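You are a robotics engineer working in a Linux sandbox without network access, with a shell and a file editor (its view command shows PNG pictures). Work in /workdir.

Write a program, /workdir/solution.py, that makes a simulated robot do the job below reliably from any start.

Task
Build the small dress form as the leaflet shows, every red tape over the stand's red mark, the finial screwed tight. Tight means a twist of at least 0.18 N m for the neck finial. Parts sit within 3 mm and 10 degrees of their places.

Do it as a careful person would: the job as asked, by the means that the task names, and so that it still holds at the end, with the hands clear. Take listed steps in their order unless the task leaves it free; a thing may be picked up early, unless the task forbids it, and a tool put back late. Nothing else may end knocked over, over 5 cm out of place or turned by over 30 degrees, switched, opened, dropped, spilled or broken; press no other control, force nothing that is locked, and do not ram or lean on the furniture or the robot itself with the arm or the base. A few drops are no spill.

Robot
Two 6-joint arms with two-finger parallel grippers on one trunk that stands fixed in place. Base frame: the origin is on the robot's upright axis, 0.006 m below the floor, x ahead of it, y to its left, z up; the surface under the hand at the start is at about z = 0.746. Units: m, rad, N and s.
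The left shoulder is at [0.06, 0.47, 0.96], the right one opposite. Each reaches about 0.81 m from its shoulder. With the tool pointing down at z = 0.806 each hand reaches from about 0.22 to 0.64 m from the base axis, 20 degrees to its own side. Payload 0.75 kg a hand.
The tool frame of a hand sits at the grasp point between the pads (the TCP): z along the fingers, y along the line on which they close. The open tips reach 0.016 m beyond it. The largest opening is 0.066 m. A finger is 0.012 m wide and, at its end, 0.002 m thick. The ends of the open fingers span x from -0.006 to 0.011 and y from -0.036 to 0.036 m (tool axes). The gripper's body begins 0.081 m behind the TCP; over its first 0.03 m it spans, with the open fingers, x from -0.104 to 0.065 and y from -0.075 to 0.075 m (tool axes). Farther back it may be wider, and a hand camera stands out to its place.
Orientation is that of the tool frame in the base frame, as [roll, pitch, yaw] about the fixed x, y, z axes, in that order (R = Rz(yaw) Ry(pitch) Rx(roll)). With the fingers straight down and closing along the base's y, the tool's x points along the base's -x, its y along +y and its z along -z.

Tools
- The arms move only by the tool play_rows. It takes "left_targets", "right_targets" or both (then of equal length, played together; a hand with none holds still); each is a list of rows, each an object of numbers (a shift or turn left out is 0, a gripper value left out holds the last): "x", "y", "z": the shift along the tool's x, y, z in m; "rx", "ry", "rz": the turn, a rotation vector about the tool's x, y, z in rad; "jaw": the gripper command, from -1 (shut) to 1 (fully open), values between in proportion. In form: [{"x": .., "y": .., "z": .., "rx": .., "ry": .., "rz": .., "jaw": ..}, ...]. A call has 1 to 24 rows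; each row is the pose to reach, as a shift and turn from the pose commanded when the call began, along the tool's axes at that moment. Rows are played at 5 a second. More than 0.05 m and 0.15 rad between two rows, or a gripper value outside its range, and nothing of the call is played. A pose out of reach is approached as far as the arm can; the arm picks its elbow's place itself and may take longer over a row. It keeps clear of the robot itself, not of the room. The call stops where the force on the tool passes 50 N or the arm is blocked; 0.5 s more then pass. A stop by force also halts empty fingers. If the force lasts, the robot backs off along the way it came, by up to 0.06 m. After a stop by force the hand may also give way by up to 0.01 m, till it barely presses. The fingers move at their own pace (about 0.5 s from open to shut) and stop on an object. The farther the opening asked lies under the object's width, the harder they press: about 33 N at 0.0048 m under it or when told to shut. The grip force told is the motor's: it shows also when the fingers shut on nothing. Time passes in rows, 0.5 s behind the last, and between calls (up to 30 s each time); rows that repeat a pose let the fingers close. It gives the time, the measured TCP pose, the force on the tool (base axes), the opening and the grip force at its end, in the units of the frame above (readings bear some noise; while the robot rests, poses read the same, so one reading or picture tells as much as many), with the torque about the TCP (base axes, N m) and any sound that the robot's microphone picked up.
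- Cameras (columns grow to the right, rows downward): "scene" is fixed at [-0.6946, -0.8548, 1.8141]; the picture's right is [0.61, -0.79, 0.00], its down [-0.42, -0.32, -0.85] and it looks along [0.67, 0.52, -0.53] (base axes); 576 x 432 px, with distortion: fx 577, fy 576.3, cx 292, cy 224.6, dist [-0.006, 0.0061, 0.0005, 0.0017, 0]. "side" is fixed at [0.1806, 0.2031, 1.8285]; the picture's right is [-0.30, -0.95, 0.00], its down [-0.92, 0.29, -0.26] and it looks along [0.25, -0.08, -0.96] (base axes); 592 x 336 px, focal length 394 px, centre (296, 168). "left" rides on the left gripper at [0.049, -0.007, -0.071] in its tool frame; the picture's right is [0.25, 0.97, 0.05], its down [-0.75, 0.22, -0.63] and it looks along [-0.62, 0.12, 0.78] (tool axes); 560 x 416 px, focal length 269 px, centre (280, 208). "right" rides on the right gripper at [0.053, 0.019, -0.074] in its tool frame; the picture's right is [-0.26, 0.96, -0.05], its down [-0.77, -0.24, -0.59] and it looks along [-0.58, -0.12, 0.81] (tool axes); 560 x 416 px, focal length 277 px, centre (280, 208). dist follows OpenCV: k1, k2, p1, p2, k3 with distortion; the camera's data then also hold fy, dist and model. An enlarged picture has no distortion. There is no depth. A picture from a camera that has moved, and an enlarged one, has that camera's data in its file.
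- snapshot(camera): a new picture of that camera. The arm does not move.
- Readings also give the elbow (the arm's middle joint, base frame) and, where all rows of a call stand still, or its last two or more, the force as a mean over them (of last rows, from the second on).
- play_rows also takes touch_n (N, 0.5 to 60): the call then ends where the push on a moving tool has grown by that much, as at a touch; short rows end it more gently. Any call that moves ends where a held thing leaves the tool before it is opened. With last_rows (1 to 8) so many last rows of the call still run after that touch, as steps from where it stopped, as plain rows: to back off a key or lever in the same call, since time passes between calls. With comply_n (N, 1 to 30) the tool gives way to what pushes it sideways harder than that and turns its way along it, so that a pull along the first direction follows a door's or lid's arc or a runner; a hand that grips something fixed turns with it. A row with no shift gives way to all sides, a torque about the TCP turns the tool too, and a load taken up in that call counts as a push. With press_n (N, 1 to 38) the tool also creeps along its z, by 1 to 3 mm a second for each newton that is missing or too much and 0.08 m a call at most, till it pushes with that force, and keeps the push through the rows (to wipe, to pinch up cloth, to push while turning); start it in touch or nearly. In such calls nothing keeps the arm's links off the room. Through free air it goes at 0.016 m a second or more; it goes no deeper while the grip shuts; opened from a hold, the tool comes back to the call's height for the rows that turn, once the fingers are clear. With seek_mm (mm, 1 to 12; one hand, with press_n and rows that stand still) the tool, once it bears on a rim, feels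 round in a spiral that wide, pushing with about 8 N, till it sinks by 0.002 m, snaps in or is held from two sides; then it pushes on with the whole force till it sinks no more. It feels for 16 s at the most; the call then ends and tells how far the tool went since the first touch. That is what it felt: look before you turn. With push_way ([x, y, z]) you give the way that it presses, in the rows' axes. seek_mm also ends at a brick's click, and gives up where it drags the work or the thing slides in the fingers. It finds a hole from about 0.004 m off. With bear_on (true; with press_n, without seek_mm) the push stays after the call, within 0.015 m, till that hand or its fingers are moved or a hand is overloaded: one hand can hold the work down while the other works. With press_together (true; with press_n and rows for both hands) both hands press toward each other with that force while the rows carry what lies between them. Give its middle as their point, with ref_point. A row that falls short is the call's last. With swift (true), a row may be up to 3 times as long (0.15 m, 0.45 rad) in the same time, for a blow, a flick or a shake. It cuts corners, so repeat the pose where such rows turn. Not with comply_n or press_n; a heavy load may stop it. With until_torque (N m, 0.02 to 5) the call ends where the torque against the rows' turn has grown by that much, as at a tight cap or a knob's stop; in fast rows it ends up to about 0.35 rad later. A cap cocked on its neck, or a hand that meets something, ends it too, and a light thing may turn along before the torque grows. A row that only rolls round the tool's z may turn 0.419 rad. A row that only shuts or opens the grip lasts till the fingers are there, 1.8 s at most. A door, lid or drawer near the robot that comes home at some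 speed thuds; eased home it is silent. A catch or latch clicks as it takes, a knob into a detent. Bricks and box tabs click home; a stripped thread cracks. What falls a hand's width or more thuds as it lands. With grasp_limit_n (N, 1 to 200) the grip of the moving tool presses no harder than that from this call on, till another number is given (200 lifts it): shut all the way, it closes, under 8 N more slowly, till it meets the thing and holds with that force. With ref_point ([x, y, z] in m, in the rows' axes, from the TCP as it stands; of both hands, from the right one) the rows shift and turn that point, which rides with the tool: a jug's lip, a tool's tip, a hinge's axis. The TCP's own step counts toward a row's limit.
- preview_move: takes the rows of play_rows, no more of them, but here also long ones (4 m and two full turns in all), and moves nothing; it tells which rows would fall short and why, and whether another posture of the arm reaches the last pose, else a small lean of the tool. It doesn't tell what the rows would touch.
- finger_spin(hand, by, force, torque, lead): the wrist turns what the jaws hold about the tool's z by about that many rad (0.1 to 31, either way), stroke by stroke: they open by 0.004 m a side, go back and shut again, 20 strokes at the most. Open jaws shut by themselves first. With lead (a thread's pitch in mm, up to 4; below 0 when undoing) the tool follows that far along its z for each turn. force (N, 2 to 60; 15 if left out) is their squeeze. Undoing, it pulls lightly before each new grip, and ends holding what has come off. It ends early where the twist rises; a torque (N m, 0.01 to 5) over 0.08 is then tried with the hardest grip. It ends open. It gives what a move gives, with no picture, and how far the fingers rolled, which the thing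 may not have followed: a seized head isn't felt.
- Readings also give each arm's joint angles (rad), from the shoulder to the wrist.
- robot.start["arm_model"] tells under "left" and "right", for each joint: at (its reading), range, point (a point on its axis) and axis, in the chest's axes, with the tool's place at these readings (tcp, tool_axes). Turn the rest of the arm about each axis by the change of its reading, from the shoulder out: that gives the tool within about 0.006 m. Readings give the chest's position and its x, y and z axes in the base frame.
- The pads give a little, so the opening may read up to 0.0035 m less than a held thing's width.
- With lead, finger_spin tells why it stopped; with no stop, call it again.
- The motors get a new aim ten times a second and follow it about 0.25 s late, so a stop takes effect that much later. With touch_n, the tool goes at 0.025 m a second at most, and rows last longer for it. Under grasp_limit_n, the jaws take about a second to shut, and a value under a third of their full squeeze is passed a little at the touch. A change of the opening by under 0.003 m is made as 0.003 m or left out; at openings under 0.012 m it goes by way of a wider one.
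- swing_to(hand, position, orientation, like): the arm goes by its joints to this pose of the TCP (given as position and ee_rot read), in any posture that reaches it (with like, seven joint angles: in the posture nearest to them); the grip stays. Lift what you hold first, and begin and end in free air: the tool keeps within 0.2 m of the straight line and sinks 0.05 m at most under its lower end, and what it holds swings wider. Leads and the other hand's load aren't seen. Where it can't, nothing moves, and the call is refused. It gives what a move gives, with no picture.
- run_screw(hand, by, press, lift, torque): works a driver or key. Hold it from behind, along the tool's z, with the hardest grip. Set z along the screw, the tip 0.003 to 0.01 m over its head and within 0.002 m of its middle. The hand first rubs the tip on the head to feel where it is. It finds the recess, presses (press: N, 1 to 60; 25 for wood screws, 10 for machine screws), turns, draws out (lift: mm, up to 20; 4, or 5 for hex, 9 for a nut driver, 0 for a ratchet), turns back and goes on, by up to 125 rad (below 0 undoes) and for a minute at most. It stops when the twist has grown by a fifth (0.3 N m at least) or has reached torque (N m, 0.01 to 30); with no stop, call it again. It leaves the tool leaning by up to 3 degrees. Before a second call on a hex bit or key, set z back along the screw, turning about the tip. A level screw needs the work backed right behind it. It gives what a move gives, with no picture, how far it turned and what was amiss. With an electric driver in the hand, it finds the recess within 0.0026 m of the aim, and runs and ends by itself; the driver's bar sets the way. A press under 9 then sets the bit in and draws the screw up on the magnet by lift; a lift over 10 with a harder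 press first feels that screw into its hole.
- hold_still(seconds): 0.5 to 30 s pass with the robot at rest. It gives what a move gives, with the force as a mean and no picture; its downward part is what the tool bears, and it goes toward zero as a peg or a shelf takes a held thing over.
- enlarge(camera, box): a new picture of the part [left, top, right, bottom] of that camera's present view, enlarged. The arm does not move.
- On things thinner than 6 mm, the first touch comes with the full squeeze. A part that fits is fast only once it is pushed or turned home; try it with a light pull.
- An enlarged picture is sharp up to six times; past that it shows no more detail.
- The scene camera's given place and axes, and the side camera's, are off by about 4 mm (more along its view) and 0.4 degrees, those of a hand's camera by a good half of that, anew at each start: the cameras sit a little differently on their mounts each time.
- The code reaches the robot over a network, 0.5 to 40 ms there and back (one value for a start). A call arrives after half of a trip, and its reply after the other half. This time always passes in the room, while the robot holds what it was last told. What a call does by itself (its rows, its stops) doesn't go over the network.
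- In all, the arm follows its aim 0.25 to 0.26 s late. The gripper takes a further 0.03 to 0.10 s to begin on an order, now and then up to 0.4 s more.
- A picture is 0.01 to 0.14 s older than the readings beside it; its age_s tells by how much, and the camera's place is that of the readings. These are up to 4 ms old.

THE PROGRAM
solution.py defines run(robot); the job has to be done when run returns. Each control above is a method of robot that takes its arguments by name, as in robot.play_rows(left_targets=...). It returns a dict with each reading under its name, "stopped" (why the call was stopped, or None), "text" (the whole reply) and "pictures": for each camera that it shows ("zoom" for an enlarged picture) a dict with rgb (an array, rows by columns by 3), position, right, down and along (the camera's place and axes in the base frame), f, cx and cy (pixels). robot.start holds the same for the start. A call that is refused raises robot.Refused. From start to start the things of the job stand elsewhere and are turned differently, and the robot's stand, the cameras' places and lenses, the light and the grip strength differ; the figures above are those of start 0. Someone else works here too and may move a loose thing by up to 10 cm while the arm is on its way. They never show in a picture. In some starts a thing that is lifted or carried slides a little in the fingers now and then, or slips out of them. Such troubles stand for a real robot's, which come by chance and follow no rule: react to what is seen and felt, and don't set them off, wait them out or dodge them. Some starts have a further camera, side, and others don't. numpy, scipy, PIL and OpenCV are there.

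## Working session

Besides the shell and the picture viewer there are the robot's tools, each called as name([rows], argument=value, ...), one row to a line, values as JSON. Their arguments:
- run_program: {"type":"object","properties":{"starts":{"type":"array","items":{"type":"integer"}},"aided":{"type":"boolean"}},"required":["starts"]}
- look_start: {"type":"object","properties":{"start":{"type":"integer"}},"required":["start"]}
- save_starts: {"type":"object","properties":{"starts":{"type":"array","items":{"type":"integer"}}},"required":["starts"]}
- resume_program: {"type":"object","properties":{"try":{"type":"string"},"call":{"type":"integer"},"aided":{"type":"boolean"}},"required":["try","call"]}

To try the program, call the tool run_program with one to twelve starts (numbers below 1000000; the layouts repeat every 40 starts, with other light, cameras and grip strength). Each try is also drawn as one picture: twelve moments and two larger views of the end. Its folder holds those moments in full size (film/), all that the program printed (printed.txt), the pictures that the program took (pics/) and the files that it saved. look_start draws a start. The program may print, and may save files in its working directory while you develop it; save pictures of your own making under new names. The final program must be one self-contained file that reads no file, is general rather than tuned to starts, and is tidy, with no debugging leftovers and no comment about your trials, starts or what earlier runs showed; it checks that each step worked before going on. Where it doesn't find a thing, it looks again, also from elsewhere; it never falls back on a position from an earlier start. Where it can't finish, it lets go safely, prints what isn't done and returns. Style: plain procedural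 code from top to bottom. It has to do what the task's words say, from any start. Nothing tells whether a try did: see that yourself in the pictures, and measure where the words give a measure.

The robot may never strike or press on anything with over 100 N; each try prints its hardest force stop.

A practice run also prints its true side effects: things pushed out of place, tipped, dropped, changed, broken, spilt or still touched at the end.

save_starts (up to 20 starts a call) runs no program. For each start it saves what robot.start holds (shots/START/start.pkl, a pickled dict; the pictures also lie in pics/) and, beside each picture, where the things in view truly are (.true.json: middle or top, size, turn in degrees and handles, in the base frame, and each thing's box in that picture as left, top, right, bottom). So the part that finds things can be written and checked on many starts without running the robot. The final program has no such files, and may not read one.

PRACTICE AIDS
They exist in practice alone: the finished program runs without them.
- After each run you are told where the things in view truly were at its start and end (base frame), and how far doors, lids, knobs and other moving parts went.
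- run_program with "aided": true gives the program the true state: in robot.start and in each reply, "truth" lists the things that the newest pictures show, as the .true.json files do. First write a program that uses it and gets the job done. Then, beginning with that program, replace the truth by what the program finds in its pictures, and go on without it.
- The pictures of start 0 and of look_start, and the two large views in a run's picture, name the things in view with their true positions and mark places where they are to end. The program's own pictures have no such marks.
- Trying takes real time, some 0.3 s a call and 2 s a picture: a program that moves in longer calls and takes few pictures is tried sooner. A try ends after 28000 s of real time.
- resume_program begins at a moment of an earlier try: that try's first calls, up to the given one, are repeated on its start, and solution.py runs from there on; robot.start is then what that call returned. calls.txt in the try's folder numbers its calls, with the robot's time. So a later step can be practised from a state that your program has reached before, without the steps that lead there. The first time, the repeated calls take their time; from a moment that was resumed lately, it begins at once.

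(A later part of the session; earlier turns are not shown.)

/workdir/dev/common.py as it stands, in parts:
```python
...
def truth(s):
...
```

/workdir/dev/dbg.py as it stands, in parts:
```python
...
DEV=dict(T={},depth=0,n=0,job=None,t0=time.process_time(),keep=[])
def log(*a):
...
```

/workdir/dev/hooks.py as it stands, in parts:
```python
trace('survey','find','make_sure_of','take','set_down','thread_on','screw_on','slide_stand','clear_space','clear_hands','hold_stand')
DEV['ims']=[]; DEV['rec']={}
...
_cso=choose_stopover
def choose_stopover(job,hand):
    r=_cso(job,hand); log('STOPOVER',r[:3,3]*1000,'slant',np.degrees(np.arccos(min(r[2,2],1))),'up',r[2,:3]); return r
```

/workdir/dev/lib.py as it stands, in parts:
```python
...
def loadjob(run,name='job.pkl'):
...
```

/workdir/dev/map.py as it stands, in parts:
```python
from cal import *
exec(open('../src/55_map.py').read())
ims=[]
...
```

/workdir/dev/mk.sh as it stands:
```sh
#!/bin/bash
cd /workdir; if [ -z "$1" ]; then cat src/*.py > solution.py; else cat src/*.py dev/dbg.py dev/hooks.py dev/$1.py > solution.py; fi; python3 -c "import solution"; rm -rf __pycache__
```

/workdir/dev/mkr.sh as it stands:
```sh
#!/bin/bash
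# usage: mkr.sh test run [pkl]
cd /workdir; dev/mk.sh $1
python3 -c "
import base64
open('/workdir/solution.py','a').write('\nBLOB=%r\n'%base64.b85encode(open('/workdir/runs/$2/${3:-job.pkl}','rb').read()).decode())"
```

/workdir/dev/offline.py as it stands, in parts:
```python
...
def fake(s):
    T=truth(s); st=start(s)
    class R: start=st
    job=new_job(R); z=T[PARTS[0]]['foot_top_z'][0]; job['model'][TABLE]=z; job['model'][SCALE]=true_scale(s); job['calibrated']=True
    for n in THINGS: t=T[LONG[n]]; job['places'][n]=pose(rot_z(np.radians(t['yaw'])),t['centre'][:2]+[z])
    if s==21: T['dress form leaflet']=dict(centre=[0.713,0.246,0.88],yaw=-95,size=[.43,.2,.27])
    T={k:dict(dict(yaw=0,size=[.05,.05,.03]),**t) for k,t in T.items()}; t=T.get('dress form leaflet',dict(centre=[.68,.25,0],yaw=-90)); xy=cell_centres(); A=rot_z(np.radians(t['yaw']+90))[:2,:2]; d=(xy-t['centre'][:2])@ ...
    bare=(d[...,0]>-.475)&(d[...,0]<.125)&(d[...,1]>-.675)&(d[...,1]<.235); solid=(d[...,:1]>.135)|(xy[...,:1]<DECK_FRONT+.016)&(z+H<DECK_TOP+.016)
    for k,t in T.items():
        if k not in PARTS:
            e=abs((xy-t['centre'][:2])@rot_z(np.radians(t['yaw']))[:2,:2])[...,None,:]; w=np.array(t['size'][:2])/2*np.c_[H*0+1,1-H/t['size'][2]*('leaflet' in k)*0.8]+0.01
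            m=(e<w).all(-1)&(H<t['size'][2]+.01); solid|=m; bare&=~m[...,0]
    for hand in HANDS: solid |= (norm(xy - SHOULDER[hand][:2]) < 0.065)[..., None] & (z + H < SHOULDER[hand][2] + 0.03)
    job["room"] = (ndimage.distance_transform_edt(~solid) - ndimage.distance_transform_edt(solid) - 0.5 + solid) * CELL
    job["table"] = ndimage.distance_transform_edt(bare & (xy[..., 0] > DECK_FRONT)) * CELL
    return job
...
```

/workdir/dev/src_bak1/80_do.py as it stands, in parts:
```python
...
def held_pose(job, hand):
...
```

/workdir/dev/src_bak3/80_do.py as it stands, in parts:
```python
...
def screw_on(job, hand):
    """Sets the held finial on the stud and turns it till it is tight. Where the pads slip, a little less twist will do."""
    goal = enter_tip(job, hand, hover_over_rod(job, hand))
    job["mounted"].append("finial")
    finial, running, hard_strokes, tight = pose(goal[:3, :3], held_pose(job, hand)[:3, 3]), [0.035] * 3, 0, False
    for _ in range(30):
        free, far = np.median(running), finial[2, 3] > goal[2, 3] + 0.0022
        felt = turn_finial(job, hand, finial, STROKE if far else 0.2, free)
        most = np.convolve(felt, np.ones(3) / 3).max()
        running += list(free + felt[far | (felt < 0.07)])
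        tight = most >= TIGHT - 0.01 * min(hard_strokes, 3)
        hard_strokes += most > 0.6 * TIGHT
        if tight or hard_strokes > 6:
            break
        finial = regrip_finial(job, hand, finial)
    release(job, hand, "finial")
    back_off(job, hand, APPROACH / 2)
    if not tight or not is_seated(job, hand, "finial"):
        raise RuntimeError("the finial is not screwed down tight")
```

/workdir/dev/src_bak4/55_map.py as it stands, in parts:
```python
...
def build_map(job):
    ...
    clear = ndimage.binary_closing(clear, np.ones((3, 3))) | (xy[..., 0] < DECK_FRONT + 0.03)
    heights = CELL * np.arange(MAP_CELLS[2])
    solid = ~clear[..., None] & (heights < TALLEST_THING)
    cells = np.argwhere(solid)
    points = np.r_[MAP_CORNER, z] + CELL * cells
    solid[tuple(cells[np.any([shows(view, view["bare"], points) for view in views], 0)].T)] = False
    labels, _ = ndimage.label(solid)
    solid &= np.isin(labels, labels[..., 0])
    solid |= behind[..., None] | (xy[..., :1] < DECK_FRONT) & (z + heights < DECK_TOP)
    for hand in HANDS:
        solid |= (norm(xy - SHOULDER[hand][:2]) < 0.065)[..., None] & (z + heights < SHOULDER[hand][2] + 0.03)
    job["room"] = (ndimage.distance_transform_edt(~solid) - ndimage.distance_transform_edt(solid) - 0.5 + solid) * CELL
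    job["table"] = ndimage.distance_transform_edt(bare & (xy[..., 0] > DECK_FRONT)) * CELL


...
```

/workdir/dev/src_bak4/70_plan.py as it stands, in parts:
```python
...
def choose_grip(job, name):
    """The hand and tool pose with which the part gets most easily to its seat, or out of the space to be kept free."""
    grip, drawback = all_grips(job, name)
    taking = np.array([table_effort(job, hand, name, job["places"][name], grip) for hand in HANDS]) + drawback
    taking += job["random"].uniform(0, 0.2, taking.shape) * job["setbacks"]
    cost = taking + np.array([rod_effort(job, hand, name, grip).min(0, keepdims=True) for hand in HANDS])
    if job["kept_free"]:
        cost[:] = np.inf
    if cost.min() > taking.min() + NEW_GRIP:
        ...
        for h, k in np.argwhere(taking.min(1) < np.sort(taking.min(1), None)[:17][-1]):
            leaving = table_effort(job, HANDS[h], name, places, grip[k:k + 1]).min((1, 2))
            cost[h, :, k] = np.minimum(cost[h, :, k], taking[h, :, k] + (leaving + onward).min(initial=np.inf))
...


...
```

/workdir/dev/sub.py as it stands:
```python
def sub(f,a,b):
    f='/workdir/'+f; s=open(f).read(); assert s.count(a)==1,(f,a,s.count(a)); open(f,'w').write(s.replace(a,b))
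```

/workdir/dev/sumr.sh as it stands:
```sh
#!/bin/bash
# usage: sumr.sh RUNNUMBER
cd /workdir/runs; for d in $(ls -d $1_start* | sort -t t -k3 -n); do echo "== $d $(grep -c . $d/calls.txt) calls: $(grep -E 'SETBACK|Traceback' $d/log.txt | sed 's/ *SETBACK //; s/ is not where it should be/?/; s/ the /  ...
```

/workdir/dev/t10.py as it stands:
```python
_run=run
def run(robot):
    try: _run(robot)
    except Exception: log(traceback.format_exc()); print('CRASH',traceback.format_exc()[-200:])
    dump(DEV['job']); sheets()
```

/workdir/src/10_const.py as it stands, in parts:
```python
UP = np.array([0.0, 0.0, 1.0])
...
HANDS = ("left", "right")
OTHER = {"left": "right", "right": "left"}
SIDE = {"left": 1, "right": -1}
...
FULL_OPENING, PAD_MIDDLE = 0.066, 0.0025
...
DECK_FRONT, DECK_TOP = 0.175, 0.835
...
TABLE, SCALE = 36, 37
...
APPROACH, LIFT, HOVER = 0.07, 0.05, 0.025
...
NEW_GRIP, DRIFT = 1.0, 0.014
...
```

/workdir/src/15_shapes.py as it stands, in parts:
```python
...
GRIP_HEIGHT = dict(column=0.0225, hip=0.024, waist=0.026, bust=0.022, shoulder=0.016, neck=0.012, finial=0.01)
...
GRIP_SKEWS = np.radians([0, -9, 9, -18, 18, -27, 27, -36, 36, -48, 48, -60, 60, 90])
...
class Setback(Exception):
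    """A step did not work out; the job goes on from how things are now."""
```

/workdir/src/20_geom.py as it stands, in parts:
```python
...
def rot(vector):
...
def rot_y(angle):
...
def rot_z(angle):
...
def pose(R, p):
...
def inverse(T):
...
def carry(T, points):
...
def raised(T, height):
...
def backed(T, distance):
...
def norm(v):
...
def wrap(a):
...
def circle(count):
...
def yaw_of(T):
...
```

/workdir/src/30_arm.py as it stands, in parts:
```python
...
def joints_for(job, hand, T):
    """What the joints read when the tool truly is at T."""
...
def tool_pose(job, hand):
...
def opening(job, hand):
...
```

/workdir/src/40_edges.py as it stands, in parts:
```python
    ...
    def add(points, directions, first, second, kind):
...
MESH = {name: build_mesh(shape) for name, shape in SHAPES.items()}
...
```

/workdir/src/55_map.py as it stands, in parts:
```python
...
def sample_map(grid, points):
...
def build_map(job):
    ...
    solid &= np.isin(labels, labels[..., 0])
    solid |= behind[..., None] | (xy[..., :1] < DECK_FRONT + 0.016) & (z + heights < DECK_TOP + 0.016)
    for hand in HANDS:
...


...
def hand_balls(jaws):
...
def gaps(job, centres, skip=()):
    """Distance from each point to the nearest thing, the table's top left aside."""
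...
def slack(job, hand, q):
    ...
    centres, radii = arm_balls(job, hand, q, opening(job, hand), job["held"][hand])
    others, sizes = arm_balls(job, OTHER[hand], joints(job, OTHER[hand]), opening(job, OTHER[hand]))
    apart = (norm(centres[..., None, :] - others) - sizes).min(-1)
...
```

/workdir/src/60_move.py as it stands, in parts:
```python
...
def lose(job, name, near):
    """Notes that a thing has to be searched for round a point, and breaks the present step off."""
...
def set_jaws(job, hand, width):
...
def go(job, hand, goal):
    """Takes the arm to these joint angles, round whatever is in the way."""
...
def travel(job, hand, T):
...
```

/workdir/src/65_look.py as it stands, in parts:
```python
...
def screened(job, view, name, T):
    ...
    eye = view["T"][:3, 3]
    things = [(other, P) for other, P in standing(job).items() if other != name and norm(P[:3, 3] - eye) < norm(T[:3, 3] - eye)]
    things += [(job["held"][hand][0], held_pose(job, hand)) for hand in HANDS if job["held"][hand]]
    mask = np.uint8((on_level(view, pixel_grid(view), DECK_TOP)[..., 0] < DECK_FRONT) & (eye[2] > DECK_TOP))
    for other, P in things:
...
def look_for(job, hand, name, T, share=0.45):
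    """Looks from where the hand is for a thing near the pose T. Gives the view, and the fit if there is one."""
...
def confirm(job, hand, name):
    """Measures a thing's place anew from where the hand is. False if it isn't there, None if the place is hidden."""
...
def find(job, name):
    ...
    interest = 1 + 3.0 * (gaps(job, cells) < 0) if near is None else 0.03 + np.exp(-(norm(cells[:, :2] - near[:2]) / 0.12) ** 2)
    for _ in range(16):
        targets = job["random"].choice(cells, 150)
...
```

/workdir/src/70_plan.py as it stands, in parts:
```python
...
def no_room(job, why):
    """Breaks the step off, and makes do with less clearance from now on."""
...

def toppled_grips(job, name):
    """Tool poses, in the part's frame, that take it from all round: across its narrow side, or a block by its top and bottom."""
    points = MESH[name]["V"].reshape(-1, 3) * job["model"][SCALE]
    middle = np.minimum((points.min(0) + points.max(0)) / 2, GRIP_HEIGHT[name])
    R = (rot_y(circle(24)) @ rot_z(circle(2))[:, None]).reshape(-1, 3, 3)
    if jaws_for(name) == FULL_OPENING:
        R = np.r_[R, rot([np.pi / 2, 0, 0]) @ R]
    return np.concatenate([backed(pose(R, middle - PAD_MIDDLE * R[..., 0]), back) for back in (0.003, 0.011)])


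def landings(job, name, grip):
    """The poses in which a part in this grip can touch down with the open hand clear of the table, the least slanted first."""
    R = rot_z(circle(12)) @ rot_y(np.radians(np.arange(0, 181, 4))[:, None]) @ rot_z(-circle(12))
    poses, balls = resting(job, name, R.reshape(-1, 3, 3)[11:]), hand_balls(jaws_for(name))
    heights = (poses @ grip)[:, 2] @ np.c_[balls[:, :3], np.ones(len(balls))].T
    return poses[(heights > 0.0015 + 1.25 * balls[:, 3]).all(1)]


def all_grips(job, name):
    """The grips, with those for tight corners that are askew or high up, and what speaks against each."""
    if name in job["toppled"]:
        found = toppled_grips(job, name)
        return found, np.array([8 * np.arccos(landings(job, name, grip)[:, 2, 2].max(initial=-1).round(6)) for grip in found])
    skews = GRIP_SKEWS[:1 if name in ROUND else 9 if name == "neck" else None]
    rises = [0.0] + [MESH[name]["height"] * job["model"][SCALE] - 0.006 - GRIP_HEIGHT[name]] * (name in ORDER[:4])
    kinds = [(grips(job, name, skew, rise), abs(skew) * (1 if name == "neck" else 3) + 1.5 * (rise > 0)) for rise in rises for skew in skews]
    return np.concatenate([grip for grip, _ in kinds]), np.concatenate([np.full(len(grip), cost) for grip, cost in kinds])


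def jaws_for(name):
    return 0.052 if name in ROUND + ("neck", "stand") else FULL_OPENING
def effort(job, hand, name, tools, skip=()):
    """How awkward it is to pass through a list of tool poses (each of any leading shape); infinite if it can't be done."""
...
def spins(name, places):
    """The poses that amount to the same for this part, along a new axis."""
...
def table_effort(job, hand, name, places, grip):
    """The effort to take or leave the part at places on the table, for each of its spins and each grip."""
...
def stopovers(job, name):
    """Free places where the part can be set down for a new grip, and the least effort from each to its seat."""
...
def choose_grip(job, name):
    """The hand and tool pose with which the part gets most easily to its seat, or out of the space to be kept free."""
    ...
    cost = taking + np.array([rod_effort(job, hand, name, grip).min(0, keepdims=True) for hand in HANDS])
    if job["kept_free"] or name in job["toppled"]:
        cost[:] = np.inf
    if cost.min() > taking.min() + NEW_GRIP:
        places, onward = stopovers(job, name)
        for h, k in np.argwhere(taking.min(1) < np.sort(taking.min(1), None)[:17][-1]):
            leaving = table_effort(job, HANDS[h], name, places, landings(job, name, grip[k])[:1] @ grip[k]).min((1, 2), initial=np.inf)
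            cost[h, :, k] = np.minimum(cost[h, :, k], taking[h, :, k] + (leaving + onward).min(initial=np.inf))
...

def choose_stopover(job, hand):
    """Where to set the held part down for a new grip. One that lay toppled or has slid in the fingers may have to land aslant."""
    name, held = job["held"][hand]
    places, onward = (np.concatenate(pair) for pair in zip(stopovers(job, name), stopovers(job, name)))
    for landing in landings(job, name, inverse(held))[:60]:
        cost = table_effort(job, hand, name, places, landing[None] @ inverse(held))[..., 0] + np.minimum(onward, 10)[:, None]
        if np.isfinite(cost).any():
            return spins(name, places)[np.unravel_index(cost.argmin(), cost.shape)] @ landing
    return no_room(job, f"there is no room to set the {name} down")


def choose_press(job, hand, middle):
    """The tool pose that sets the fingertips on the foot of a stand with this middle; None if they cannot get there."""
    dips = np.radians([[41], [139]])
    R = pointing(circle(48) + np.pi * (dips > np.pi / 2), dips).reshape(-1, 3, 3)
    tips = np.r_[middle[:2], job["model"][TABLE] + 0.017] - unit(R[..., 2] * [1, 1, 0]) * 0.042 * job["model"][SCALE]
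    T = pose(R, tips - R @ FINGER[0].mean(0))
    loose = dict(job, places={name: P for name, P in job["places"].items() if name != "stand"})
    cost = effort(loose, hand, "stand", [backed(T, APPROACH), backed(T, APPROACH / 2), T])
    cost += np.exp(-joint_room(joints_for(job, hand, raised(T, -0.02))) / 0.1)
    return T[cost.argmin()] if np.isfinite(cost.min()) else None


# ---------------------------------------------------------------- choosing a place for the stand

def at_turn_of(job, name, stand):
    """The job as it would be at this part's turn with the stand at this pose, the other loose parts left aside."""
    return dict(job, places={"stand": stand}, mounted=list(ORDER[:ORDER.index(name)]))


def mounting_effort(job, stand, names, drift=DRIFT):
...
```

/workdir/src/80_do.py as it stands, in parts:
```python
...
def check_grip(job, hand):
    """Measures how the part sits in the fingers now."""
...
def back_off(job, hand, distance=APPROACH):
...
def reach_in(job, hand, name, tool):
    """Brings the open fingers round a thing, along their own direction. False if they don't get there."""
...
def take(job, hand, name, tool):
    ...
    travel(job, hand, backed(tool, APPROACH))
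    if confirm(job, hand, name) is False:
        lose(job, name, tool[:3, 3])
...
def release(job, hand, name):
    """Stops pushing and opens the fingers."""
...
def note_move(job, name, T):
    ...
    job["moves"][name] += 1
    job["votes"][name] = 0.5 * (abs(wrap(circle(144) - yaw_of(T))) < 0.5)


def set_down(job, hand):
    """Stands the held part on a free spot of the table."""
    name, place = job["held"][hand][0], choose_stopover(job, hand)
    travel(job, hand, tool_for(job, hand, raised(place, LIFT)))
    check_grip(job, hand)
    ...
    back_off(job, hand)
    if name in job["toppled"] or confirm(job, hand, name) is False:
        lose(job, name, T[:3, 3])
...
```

View /workdir/dev/m.png

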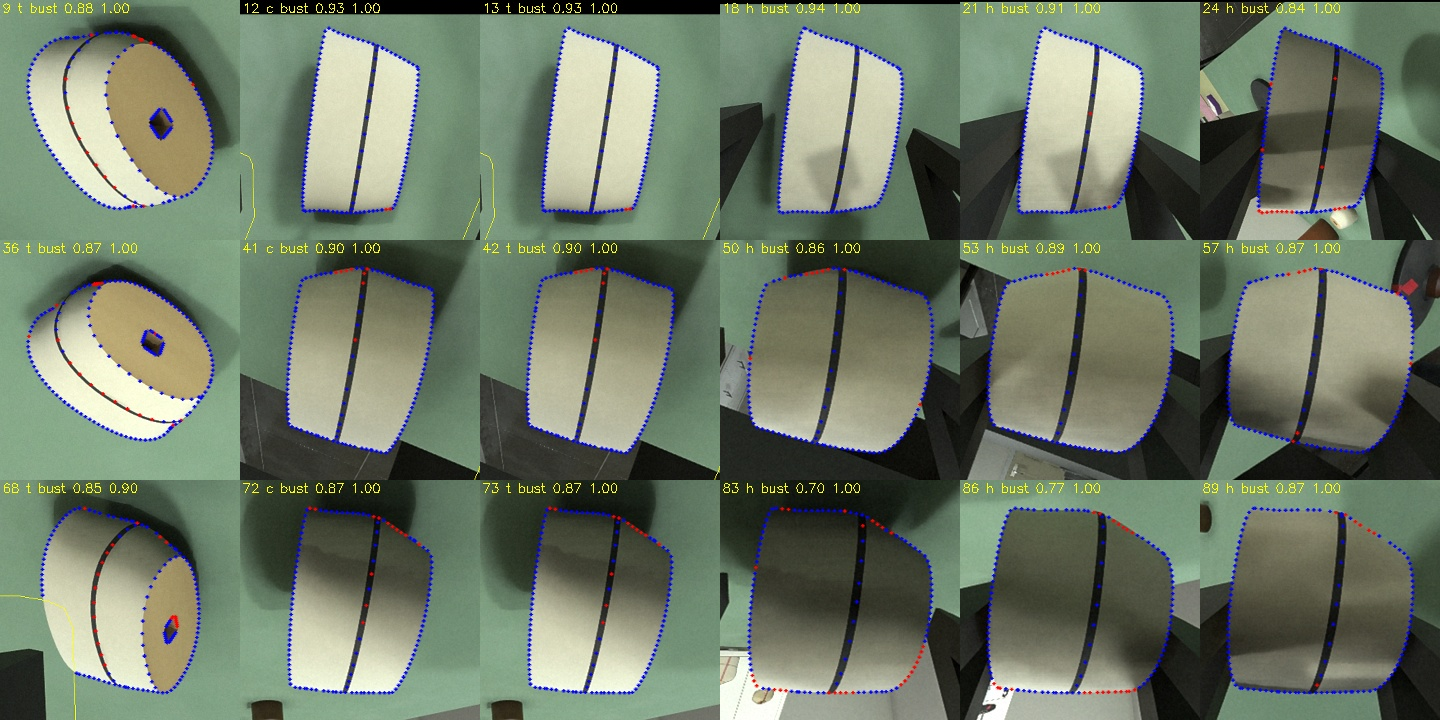

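```bash
cd /workdir/dev; cat > tmpe.py <<'E'
from sub import sub
s=open('/workdir/src/70_plan.py').read()
a=s.index('def toppled_grips'); b=s.index('    skews = GRIP_SKEWS')
s=s[:a]+'''def toppled_grips(job, name):
    """Grips from all round, across the part's narrow side or by a block's top and bottom, and what speaks against each."""
    points, block = MESH[name]["V"].reshape(-1, 3) * job["model"][SCALE], jaws_for(name) == FULL_OPENING
    middle = np.minimum((points.min(0) + points.max(0)) / 2, GRIP_HEIGHT[name])
    R = (rot_y(circle(24)) @ rot_z(circle(2))[:, None]).reshape(-1, 3, 3)
    R = np.r_[R, rot([np.pi / 2, 0, 0]) @ R] if block else R
    back = np.arange(0.003, 0.03 if block else 0.012, 0.008)[:, None] + np.zeros(len(R))
    deep = back < ((middle - points) @ R[..., 2].T).max(0) + 0.002
    return backed(pose(R, middle - PAD_MIDDLE * R[..., 0]), back)[deep], 40 * back[deep]


def taking_over(job, name, given):
    """For each of the given grips, what speaks against each toppled grip for the other hand; and which of these stand it up."""
    grip, drawback = toppled_grips(job, name)
    balls = hand_balls(0.6 * jaws_for(name))
    centres, radii = np.array([carry(T, balls[:, :3]) for T in grip]), balls[:, 3]
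    upright = (centres[..., 2] > 0.003 + 1.3 * radii).all(1)
    gap = np.zeros((len(given), len(grip)))
    for k, T in enumerate(given):
        gap[k, upright] = (norm(centres[upright, :, None] - carry(T, balls[:, :3])) - radii - radii[:, None]).min((1, 2))
    return np.where(gap > 0.004, drawback + 3 * np.exp(-gap / 0.008), np.inf), upright


def all_grips(job, name):
    """The grips, with those for tight corners that are askew or high up, and what speaks against each."""
    if name in job["toppled"]:
        grip, drawback = toppled_grips(job, name)
        onward, upright = taking_over(job, name, grip)
        return grip, drawback + np.where(upright, 0, NEW_GRIP + onward.min(1))
'''+s[b:]
a=s.index('def choose_stopover'); b=s.index('def choose_press')
s=s[:a]+'''def choose_stopover(job, hand):
    """Where to set the held part down for a new grip, or None. One that has slid in the fingers may have to land aslant."""
    name, held = job["held"][hand]
    places, onward = (np.concatenate(pair) for pair in zip(stopovers(job, name), stopovers(job, name)))
    for slant in (0, 0.08, -0.08, 0.16, -0.16, 0.25, -0.25, 0.35, -0.35):
        grip = raised(inverse(held) @ pose(rot_y(slant), np.zeros(3)), abs(slant) * MESH[name]["radius"])
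        cost = table_effort(job, hand, name, places, grip[None])[..., 0] + np.minimum(onward, 10)[:, None]
        if np.isfinite(cost).any():
            return spins(name, places)[np.unravel_index(cost.argmin(), cost.shape)] @ grip @ held
    return None


def choose_handover(job, hand):
    """The tool pose in which to hold the part out, and the grip with which the other hand takes it the right way up."""
    (name, held), rng = job["held"][hand], job["random"]
    drawback = taking_over(job, name, [inverse(held)])[0][0]
    grip, drawback = toppled_grips(job, name)[0][np.isfinite(drawback)], drawback[np.isfinite(drawback)]
    spots = rng.uniform([0.25, -0.15, 0.15], [0.5, 0.15, 0.4], (4000, 3)) + UP * job["model"][TABLE]
    giving = pose(Rotation.random(4000, rng).as_matrix(), spots)
    giving = giving[(gaps(job, spots) > 0.08) & (SIDE[hand] * giving[:, 1, 2] < -0.4)]
    taking = giving[:, None] @ held @ grip
    cost = effort(job, hand, name, [giving, backed(giving, APPROACH)])[:, None] + drawback + SIDE[OTHER[hand]] * taking[..., 1, 2]
    cost += effort(job, OTHER[hand], name, [backed(taking, 1.3 * APPROACH), backed(taking, APPROACH / 2), taking])
    if not np.isfinite(cost).any():
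        no_room(job, f"the {name} cannot be passed to the other hand")
    k, g = np.unravel_index(cost.argmin(), cost.shape)
    return giving[k], grip[g]


'''+s[b:]
open('/workdir/src/70_plan.py','w').write(s)
sub('src/70_plan.py','''    if job["kept_free"] or name in job["toppled"]:
        cost[:] = np.inf
''','''    if name in job["toppled"]:
        cost = taking
    elif job["kept_free"]:
        cost[:] = np.inf
''')
sub('src/70_plan.py','''landings(job, name, grip[k])[:1] @ grip[k]).min((1, 2), initial=np.inf)''','''grip[k:k + 1]).min((1, 2))''')
sub('src/80_do.py','''def set_down(job, hand):
    """Stands the held part on a free spot of the table."""
    name, place = job["held"][hand][0], choose_stopover(job, hand)
''','''def hand_over(job, hand):
    """Passes the held part to the other hand."""
    name, other = job["held"][hand][0], OTHER[hand]
    tool, grip = choose_handover(job, hand)
    travel(job, hand, tool)
    check_grip(job, hand)
    near = go(job, other, joints_for(job, other, backed(held_pose(job, hand) @ grip, 1.3 * APPROACH)))
    fit = look_for(job, other, name, held_pose(job, hand), 0.2)[1] if near else None
    if fit and reach_in(job, other, name, fit["T"] @ grip):
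        set_jaws(job, other, 0)
    if not 0.015 < opening(job, other) < jaws_for(name) - 0.005:
        back_off(job, other)
        raise Setback(f"the {other} hand does not get hold of the {name}")
    job["held"][other] = (name, inverse(tool_pose(job, other)) @ fit["T"])
    release(job, hand, name)
    back_off(job, hand)
    check_grip(job, other)


def set_down(job, hand):
    """Stands the held part on a free spot of the table. One that lay toppled may have to change hands for that."""
    name, place = job["held"][hand][0], choose_stopover(job, hand)
    if place is None and name in job["toppled"]:
        hand_over(job, hand)
        hand, place = OTHER[hand], choose_stopover(job, OTHER[hand])
    if place is None:
        no_room(job, f"there is no room to set the {name} down")
''')
sub('src/80_do.py','''    if name in job["toppled"] or confirm(job, hand, name) is False:''','''    if confirm(job, hand, name) is False:''')
sub('src/80_do.py','''    job["votes"][name] = 0.5 * (abs(wrap(circle(144) - yaw_of(T))) < 0.5)
''','''    job["votes"][name] = 0.5 * (abs(wrap(circle(144) - yaw_of(T))) < 0.5) * (name not in job["toppled"])
    job["toppled"].discard(name)
''')
sub('src/55_map.py','opening(job, OTHER[hand]))','opening(job, OTHER[hand]), job["held"][OTHER[hand]])')
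sub('src/65_look.py','''for hand in HANDS if job["held"][hand]]
''','''for hand in HANDS if job["held"][hand] and job["held"][hand][0] != name]
''')
sub('dev/hooks.py',"r=_cso(job,hand); log('STOPOVER',r[:3,3]*1000,'slant',np.degrees(np.arccos(min(r[2,2],1))),'up',r[2,:3]); return r","r=_cso(job,hand); log('STOPOVER',*(() if r is None else (r[:3,3]*1000,'slant',np.degrees(np.arccos(min(r[2,2],1)))))); return r")
sub('dev/hooks.py',"'hold_stand')","'hold_stand','hand_over')")
E
python3 tmpe.py; cd ..; dev/mkr.sh t11 035_start35 job373.pkl; cd dev; cat > tmpa.py <<'E'
from lib import *
import time
job=loadjob('036_start35','job10.pkl'); t=time.time(); h,T=choose_grip(job,'bust'); g=inverse(job['places'].pop('bust'))@T; print(h,g,time.time()-t)
job['held'][h]=('bust',inverse(g)); print(choose_stopover(job,h),time.time()-t); print(*choose_handover(job,h),time.time()-t,sep='\n')
for r in sorted(glob.glob('/workdir/runs/03[015]_start*')):
    r=r.split('/')[-1]
    if r.split('start')[1] in('9','10','13','49'): print(r,loadjob(r,'job0.pkl')['places']['column'][:3,3])
E
python3 tmpa.py
```

```text
left [[-0.87  0.   -0.5   0.01]
 [ 0.5   0.   -0.87  0.01]
 [ 0.   -1.    0.    0.02]
 [ 0.    0.    0.    1.  ]] 1.0187149047851562
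None 2.2289767265319824
[[-0.63 -0.52  0.58  0.34]
 [-0.78  0.48 -0.41  0.07]
 [-0.07 -0.71 -0.7   1.13]
 [ 0.    0.    0.    1.  ]]
[[-0.5   0.    0.87 -0.02]
 [ 0.    1.    0.   -0.  ]
 [-0.87  0.   -0.5   0.03]
 [ 0.    0.    0.    1.  ]]
2.3245935440063477
030_start10 [0.19 0.11 0.74]
030_start9 [0.74 0.18 0.73]
031_start49 [0.74 0.18 0.73]
```

```bash
cd /workdir; for r in 030 031; do dev/sumr.sh $r | cut -c1-220; done; cd dev; cat > tmpa.py <<'E'
from lib import *
for s in range(40):
    t=truth(s).get('turned column'); 
    if s in(9,10,13,0): print(s,t)
E
python3 tmpa.py
```

```text
== 030_start4 728 calls:  | The dress form is built and its finial is tight.
== 030_start9 473 calls: 160 column cannot be reached;160 column cannot be reached;160 column cannot be reached;160 column cannot be reached;468 finial cannot be brought to the rod;468 finial cannot be brought to the rod
== 030_start10 706 calls: 228 hip?; | The dress form is built and its finial is tight.
== 030_start11 721 calls: 147 column?; | The dress form is built and its finial is tight.
== 030_start12 659 calls:  | The dress form is built and its finial is tight.
== 030_start14 648 calls: 251 waist?;264 waist?;327 bust?; | The dress form is built and its finial is tight.
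== 030_start15 653 calls:  | The dress form is built and its finial is tight.
== 030_start16 930 calls: 275 waist?;654 rod's tip is not found; | The dress form is built and its finial is tight.
== 030_start17 686 calls:  | The dress form is built and its finial is tight.
== 030_start18 426 calls: 106 column?;175 hip?;207 hip has slid too far in the fingers;225 hip?;346 bust?; | Not done: the bust cannot be found. Not on the stand: bust, shoulder, neck, finial.
== 030_start19 703 calls: 417 neck has slid too far in the fingers; | The dress form is built and its finial is tight.
== 030_start20 737 calls: 444 finial?; | The dress form is built and its finial is tight.
== 031_start21 614 calls:  | The dress form is built and its finial is tight.
== 031_start22 817 calls: 262 hip has slid too far in the fingers; | The dress form is built and its finial is tight.
== 031_start23 876 calls: 187 stand?;274 hip?;302 hip has slid too far in the fingers;367 waist has slid too far in the fingers;385 waist?;598 neck?; | The dress form is built and its finial is tight.
== 031_start24 843 calls:  | The dress form is built and its finial is tight.
== 031_start25 875 calls: 442 left hand finds no free way;442 left hand finds no free way;442 left hand finds no free way;442 left hand finds no free way;442 left hand finds no free way; | Not done: the finial is not scr
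== 031_start26 733 calls:  | The dress form is built and its finial is tight.
== 031_start28 281 calls: 275 hip cannot be brought to the rod;275 hip cannot be brought to the rod;275 hip cannot be brought to the rod;275 hip cannot be brought to the rod;275 hip cannot be brought to the rod;275 hip c
== 031_start29 723 calls:  | The dress form is built and its finial is tight.
== 031_start30 848 calls:  | Not done: the finial is not screwed down tight. Not on the stand: nothing.
== 031_start31 702 calls:  | The dress form is built and its finial is tight.
== 031_start32 749 calls:  | The dress form is built and its finial is tight.
== 031_start49 723 calls: 156 column cannot be reached;156 column cannot be reached; | The dress form is built and its finial is tight.
0 {'name': 'turned column', 'centre': [0.539, 0.197, 0.77], 'size': [0.033, 0.033, 0.047], 'yaw': -75.0, 'tilt': 0, 'foot_top_z': [0.746, 0.793], 'box': [286, 194, 314, 237]}
9 {'name': 'turned column', 'centre': [0.733, 0.185, 0.754], 'size': [0.034, 0.034, 0.047], 'yaw': -1.0, 'tilt': 0, 'foot_top_z': [0.73, 0.778], 'box': [248, 270, 268, 303]}
10 {'name': 'turned column', 'centre': [0.192, 0.107, 0.764], 'size': [0.032, 0.032, 0.044], 'yaw': 21.0, 'tilt': 0, 'foot_top_z': [0.742, 0.786]}
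13 {'name': 'turned column', 'centre': [0.194, 0.27, 0.771], 'size': [0.031, 0.031, 0.044], 'yaw': -161.0, 'tilt': 0, 'foot_top_z': [0.749, 0.793]}
```

resume_program(try="035_start35", call=373, aided=true)

```text
start 35: the program ran to its end; ended at 1185 s after 444 calls; force stops 0; side effects: none; picture: runs/037_start35/film.png
truly, at the start (base frame, m): dress form stand middle [0.408, -0.015, 0.861], turned -173.0 degrees; turned column middle [0.374, -0.169, 0.762], turned -146.0 degrees; hip block middle [0.428, -0.245, 0.762], turned -107.0 degrees; waist block middle [0.527, 0.221, 0.76], turned 43.0 degrees; bust block middle [0.402, 0.34, 0.759], turned 63.0 degrees; shoulder block middle [0.564, 0.055, 0.756], turned -36.0 degrees; neck block middle [0.5, -0.287, 0.749], turned 146.0 degrees; neck finial middle [0.541, 0.369, 0.754], turned 135.0 degrees; black thread cone middle [0.635, -0.309, 0.805], turned -177.0 degrees; floss box middle [0.422, -0.527, 0.749], turned -51.0 degrees; grey thread cone middle [0.628, -0.468, 0.805], turned -67.0 degrees
truly, at the end (base frame, m): dress form stand middle [0.372, -0.049, 0.861], turned -179.0 degrees; turned column middle [0.373, -0.048, 0.781], turned -33.0 degrees; hip block middle [0.373, -0.05, 0.825], turned 178.0 degrees; waist block middle [0.372, -0.05, 0.867], turned 178.0 degrees; bust block middle [0.373, -0.046, 0.905], turned 178.0 degrees; shoulder block middle [0.373, -0.048, 0.939], turned 178.0 degrees; neck block middle [0.373, -0.049, 0.965], turned 176.0 degrees; neck finial middle [0.372, -0.049, 0.987], turned -127.0 degrees; floss box middle [0.422, -0.527, 0.749], turned -51.0 degrees
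truly, parts that move: pink mailer left inner wall turns from 90 (shut) to 0 (open) degrees: 0 at the start, 0 to 0 on the way, 0 at the end; pink mailer left outer wall turns from 90 (shut) to 0 (open) degrees: -0 at the start, -0 to -0 on the way, -0 at the end; pink mailer left front ear turns from 90 (shut) to 0 (open) degrees: -0 at the start, -0 to -0 on the way, -0 at the end; pink mailer left wall top turns from 90 (shut) to 0 (open) degrees: 0 at the start, 0 to 0 on the way, 0 at the end
built
```

```bash
cd /workdir/dev; head -24 ../runs/037_start35/log.txt | cut -c1-170; python3 - <<'E'
from sub import sub
sub('src/55_map.py','(xy[..., :1] < DECK_FRONT + 0.016) & (z + heights < DECK_TOP + 0.016)','(xy[..., :1] < DECK_FRONT) & (z + heights < DECK_TOP)')
sub('dev/offline.py','DECK_FRONT+.016)&(z+H<DECK_TOP+.016)','DECK_FRONT)&(z+H<DECK_TOP)')
E
cd ..; dev/mkr.sh t11 035_start33 job244.pkl
```

```text
 > find bust call 1 t 483 cpu 0
  TOPPLED 9 bust 0.88 1.0 tilt 102.7305 up [ 0.06  0.97 -0.22] mid [379.13 178.36 768.75] [0.383, 0.177, 0.765] 103
 > take left bust call 10 t 492 cpu 4
  look 12 left bust True 0.93 1.0 off [-1.2  0.6  0.6 -0.4 -0.8 -0.2] err [  7.4  11.3  27.   -0.6 103. ]
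  TOPPLED 13 bust 0.93 1.0 tilt 103.15 up [ 0.07  0.97 -0.23] mid [377.91 179.04 769.23] [0.383, 0.177, 0.765] 103
  in hand 21 bust 0.94 1.0 opening 0.066 moved [ 0.2  0.  -0.2  0.  -0.   0. ] err [ -3.8   2.6   1.2  -0.6 103. ]
  in hand 24 bust 0.91 1.0 opening 0.0364 moved [ 0.1 -0.1 -0.   0.  -0.  -0. ] err [ -4.2   2.5   1.2  -0.5 103. ]
 > set_down left call 24 t 512 cpu 5
  STOPOVER
  > hand_over left call 24 t 512 cpu 6
   in hand 26 bust 0.82 1.0 opening 0.0364 moved [ 0.1 -0.2 -0.2 -0.1  0.1  0. ] err [-4.4  2.2  1.6  0.4 49. ]
   look 29 right bust True 0.71 0.62 off [ 0.4 -2.3 -0.3 -0.5  0.2 -0.5] err [-12.5   8.7   9.7  -0.1  49. ]
   in hand 42 bust 0.72 1.0 opening 0.0466 moved [ 0.3  1.   0.1  0.1 -0.  -0. ] err [-3.1  0.8  0.8  0.1 49. ]
  STOPOVER [ 340.   -292.    741.08] slant 0.0
  in hand 48 bust 0.75 1.0 opening 0.0466 moved [ 0.5 -0.5 -0.1  0.   0.1 -0. ] err [-3.   1.6  0.2 -0.6  0. ]
  look 55 right bust True 0.86 1.0 off [ 1.  -0.6  0.4  0.5 -0.1  1.4] err [-3.1  1.8  0.9  0.9  0. ]
 > make_sure_of bust call 55 t 566 cpu 8
  look 57 right bust True 0.89 1.0 off [-0.2  0.7 -0.7  0.1 -0.  -1. ] err [-3.2  2.5 -0.1 -0.   0. ]
 look 60 right stand True 0.97 0.6 off [ 0.3  0.2 -0.9 -0.1  0.1 -2.3] err [-4.   2.5  0.5 -2.2  0. ]
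 look 63 right stand True 0.95 0.95 off [ 1.1 -0.7 -0.6  0.1 -0.   2.2] err [-2.9  1.7  0.7  0.1  0. ]
 STAND [371.52 -42.89] -172.9166
 > take right bust call 63 t 585 cpu 10
  look 65 right bust True 0.88 1.0 off [-0.4 -0.3 -1.   0.1 -0.1 -0.1] err [-3.6  2.  -0.5 -0.1  0. ]
  in hand 71 bust 0.75 1.0 opening 0.066 moved [-0.2  0.5 -0.2  0.4 -0.3  0.2] err [-3.9  2.4 -0.   0.1  0. ]
```

resume_program(try="035_start33", call=244, aided=true)

```text
start 33: the program ran to its end; ended at 1421 s after 622 calls; force stops 0; side effects: none; picture: runs/038_start33/film.png
truly, at the start (base frame, m): dress form stand middle [0.429, 0.14, 0.875], turned 137.0 degrees; turned column middle [0.503, 0.431, 0.765], turned 12.0 degrees; hip block middle [0.508, 0.318, 0.765], turned -105.0 degrees; waist block middle [0.502, -0.034, 0.763], turned 163.0 degrees; bust block middle [0.572, 0.474, 0.761], turned 16.0 degrees; shoulder block middle [0.326, -0.041, 0.759], turned -145.0 degrees; neck block middle [0.326, -0.165, 0.751], turned 178.0 degrees; neck finial middle [0.552, -0.174, 0.756], turned -13.0 degrees; dress form leaflet middle [0.718, 0.266, 0.864], turned -101.0 degrees
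truly, at the end (base frame, m): dress form stand middle [0.385, 0.13, 0.875], turned 147.0 degrees; turned column middle [0.385, 0.129, 0.786], turned -105.0 degrees; hip block middle [0.384, 0.128, 0.835], turned 147.0 degrees; waist block middle [0.385, 0.128, 0.881], turned 147.0 degrees; bust block middle [0.387, 0.132, 0.923], turned 146.0 degrees; shoulder block middle [0.386, 0.13, 0.961], turned 146.0 degrees; neck block middle [0.385, 0.13, 0.989], turned 146.0 degrees; neck finial middle [0.385, 0.13, 1.014], turned -17.0 degrees; needle box middle [0.351, -0.495, 0.771], turned -101.0 degrees; floss box middle [0.245, -0.481, 0.75], turned -14.0 degrees; pink mailer left inner wall middle [0.326, -0.582, 0.742], turned to 0.0 degrees (shut 90.0, open 0.0)
truly, parts that move: pink mailer left inner wall turns from 90 (shut) to 0 (open) degrees: 0 at the start, 0 to 0 on the way, 0 at the end; pink mailer left front ear turns from 90 (shut) to 0 (open) degrees: -0 at the start, -0 to -0 on the way, -0 at the end; pink mailer left wall top turns from 90 (shut) to 0 (open) degrees: 0 at the start, 0 to 0 on the way, 0 at the end; pink mailer left outer wall turns from 90 (shut) to 0 (open) degrees: -0 at the start, -0 to -0 on the way, -0 at the end
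setback: the bust cannot be put aside
setback: the bust has been moved
setback: the shoulder sticks on the rod
built
```

```bash
cd /workdir; head -42 runs/038_start33/log.txt | cut -c1-170; grep -B22 -A3 "sticks" runs/038_start33/log.txt | cut -c1-170
```

```text
 > find hip call 1 t 361 cpu 0
  TOPPLED 55 hip 0.83 0.65 tilt 179.783 up [-0.  0. -1.] mid [534.65 434.84 768.49] [0.541, 0.434, 0.765] 180
 > clear_space call 57 t 476 cpu 23
 SETBACK 57 the bust cannot be put aside
 > clear_space call 57 t 476 cpu 31
  > take left bust call 57 t 476 cpu 31
   look 61 left bust True 0.95 0.81 off [  8.5  12.1   0.4  -1.3  -0.2 -16.7] err [-5.3  2.8  0.9 -0.   0. ]
 SETBACK 61 the bust has been moved
 > make_sure_of bust call 61 t 508 cpu 32
  look 63 left bust True 0.86 0.76 off [-0.1  1.   0.3 -0.   0.2  0.3] err [-5.4  3.8  1.1  0.2  0. ]
 > clear_space call 63 t 513 cpu 40
  > take left bust call 63 t 513 cpu 41
   look 65 left bust True 0.93 0.91 off [ 0.4 -0.2  0.3 -0.3 -0.4 -0.2] err [-5.   3.6  1.   0.1  0. ]
   in hand 69 bust 0.97 1.0 opening 0.0659 moved [-0.3  0.1  0.1 -0.1 -0.1  0. ] err [-5.3  3.8  0.8  0.1  0. ]
   in hand 72 bust 0.92 1.0 opening 0.0571 moved [-0.7  1.3  0.   0.4 -0.   0.5] err [-5.1  3.6  1.3  0.5  1. ]
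  > set_down left call 72 t 533 cpu 41
   STOPOVER [412.   316.   741.32] slant 0.0
   in hand 75 bust 0.9 1.0 opening 0.0571 moved [-0.1 -0.4  0.  -0.   0.  -0. ] err [-4.2  2.6  0.3  0.   0. ]
   look 82 left bust True 0.93 1.0 off [ 0.6 -0.1  0.1  0.1 -1.2  0. ] err [-3.2  1.7  0.8 -0.   0. ]
 > take left hip call 82 t 548 cpu 49
  look 86 left hip True 0.92 0.87 off [ 0.7  0.1 -0.2 -0.   0.3  0.1] err [ -7.1  -0.8  49.9   0.5 180. ]
  TOPPLED 87 hip 0.92 0.87 tilt 179.9166 up [ 0. -0. -1.] mid [535.26 434.94 768.29] [0.541, 0.434, 0.765] 180
  in hand 90 hip 0.93 0.93 opening 0.0659 moved [-0.1 -0.2 -0.6 -0.   0.  -0.1] err [ -4.4   2.5   1.    0.4 180. ]
  in hand 93 hip 0.93 0.93 opening 0.0559 moved [ 0.4  1.2  0.2 -0.1  0.   0.1] err [ -5.    2.6   0.9   0.6 180. ]
 > set_down left call 93 t 574 cpu 50
  STOPOVER
  > hand_over left call 93 t 574 cpu 51
   in hand 96 hip 0.85 0.92 opening 0.0556 moved [ 0.3 -2.1 -0.3  3.2 -0.2  0.2] err [-1.2  2.1  0.3  0.8 64. ]
   look 99 right hip True 0.78 0.35 off [-0.5 -1.  -1.1  0.  -0.2  0.1] err [-3.2 23.1 12.3  1.3 64. ]
   in hand 110 hip 0.98 0.88 opening 0.0556 moved [ 0.  -0.1  0.1 -0.1  0.4 -0. ] err [-1.7  1.3 -0.9  1.5 64. ]
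  STOPOVER [ 388.   -100.    741.29] slant 0.0
  in hand 115 hip 0.95 0.88 opening 0.0556 moved [ 0.2 -0.3 -0.1  0.   0.  -0.1] err [-1.   0.5  0.6  0.1  1. ]
  look 122 right hip True 0.97 0.87 off [-0.2  0.4 -0.3 -0.  -0.2 -0.1] err [-1.1  0.5  0.1  0.2  0. ]
 > make_sure_of hip call 122 t 630 cpu 56
  look 124 right hip True 0.88 1.0 off [ 0.   0.3  0.4 -0.1 -0.1 -0.1] err [-1.1  0.9  0.8  0.   0. ]
 > take left hip call 124 t 634 cpu 57
  look 130 left hip True 0.94 1.0 off [-0.7  1.   0.1  0.  -0.   0.1] err [-1.6  1.8  0.6  0.2  0. ]
  in hand 134 hip 0.93 1.0 opening 0.0657 moved [ 0.2 -0.2  0.2  0.1  0.1  0. ] err [-1.6  1.3  0.5  0.2  0. ]
  in hand 137 hip 0.91 1.0 opening 0.0575 moved [ 0.1  0.5  0.  -0.   0.   0.1] err [-0.8  1.7  0.8  0.5  0. ]
 > thread_on left call 137 t 665 cpu 58
  look 139 right stand True 0.87 0.83 off [-0.2  1.2 -0.7  0.1 -0.  -0.3] err [-2.6  3.2 -0.2  0.6  0. ]
  in hand 140 hip 0.9 1.0 opening 0.0575 moved [-0.   0.1 -0.3  0.   0.   0. ] err [-2.8  1.4  0.2  0.4  0. ]
  lower 98 (tip-8) lag -1.1 [ 0.2  -0.06] [0.9, -0.6, 1.7]
  lower 80 (tip-26) lag 4.2 [ 0.35 -0.09] [-3.3, 1.7, 4.2]
  lower 61 (tip-45) lag 2.3 [ 0.24 -0.12] [-2.0, 3.2, 3.7]
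  lower 21 (tip-85) lag 2.4 [ 1.05 -0.67] [-4.1, 2.6, 3.6]
  lower -4 (tip-110) lag 3.8 [ 0.95 -0.33] [-4.2, 3.9, 10.8]
  look 251 left bust True 0.82 0.76 off [ 0.5 -0.1  0.1 -0.2  0.2  0.5] err [-3.2  1.5  0.6  1.1  0. ]
 look 253 left stand True 0.93 0.95 off [ 1.1  1.1 -0.8  0.  -0.   0.4] err [-2.2  2.2 -0.6  0.   0. ]
 look 256 left stand True 0.96 0.94 off [-0.9 -1.2 -0.   0.   0.  -0.1] err [-3.1  0.9  0.3 -0.   0. ]
 STAND [382.34 131.59] 147.9489
 > take left shoulder call 256 t 869 cpu 70
  look 259 left shoulder True 0.9 1.0 off [-0.5 -0.4  0.4 -0.  -0.1  0. ] err [-2.4  1.5  0.2  0.4  0. ]
  in hand 266 shoulder 0.94 1.0 opening 0.0659 moved [ 0.2 -0.4  0.2  0.1 -0.1  0. ] err [-2.4  1.2  0.2  0.4  0. ]
  in hand 269 shoulder 0.92 1.0 opening 0.047 moved [-0.4  0.5  0.4  0.2  0.1 -0. ] err [-1.9  0.7  1.2  0.5  1. ]
 > thread_on left call 269 t 890 cpu 71
  look 271 right stand True 0.95 0.81 off [-0.1  1.6 -0.4  0.1 -0.1 -0.2] err [-2.7  3.2 -0.1 -0.2  0. ]
  in hand 272 shoulder 0.86 1.0 opening 0.047 moved [ 0.3 -0.4 -0.1  0.1 -0.1 -0. ] err [-3.   1.3  0.6  0.4  0. ]
  in hand 275 shoulder 0.85 1.0 opening 0.047 moved [-0.4 -0.  -0.1 -0.  -0.   0.1] err [-3.7  1.2  0.4  0.8  0. ]
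  AT TIP shoulder left true miss [ 0.76 -0.46] yaw 0.9
  lower 57 (tip-8) lag 0.5 [-0.82 -0.61] [1.8, -2.2, 2.3]
  lower 39 (tip-26) lag 0.5 [-0.35 -0.81] [3.0, -3.5, 2.1]
  lower 20 (tip-45) lag 13.2 [-0.04 -1.23] [-0.8, -2.5, 18.7]
  lower 90 (tip+25) lag 0.3 [-0.41 -0.84] [-6.1, 5.5, -5.0]
 SETBACK 285 the shoulder sticks on the rod
 > thread_on left call 285 t 912 cpu 72
  look 288 left stand True 0.9 0.59 off [ 0.   0.6  0.6  0.5 -0.5  1. ] err [-2.7  2.2  0.9  0.9  0. ]
  look 291 left stand True 0.97 0.62 off [-0.3 -0.7  0.4 -0.1 -0.  -0.9] err [-3.   1.6  0.7  0.   0. ]
```

```bash
cd /workdir/dev; python3 - <<'E'
from sub import sub
sub('src/65_look.py','for _ in range(16):','for _ in range(30):')
E
cat > t13.py <<'E'
_take=take; DEV['dropped']=set()
def take(job,hand,name,tool):
    _take(job,hand,name,tool)
    if name in DEV['dropped']: return
    DEV['dropped'].add(name); rng=np.random.default_rng(int(job['readings']['time_s']*10))
    places,_=stopovers(job,name); s=places[:,:3,3]; free=np.minimum(gaps(job,s+0.01*UP),sample_map(job['table'],s)); s=s[free.argmax()]
    T=pose(Rotation.random(1500,rng).as_matrix(),s+0.075*UP); up=(T@job['held'][hand][1])[:,2,2]
    c=effort(job,hand,name,[T,backed(T,0.07)])+3*abs(up-rng.choice([0,0,-1]))
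    travel(job,hand,T[c.argmin()]); log('DROP',name,up[c.argmin()]); release(job,hand,name); back_off(job,hand); lose(job,name,s)
E
cat t10.py >> t13.py; cd ..; dev/mk.sh t13
```

```text
(no output)
```

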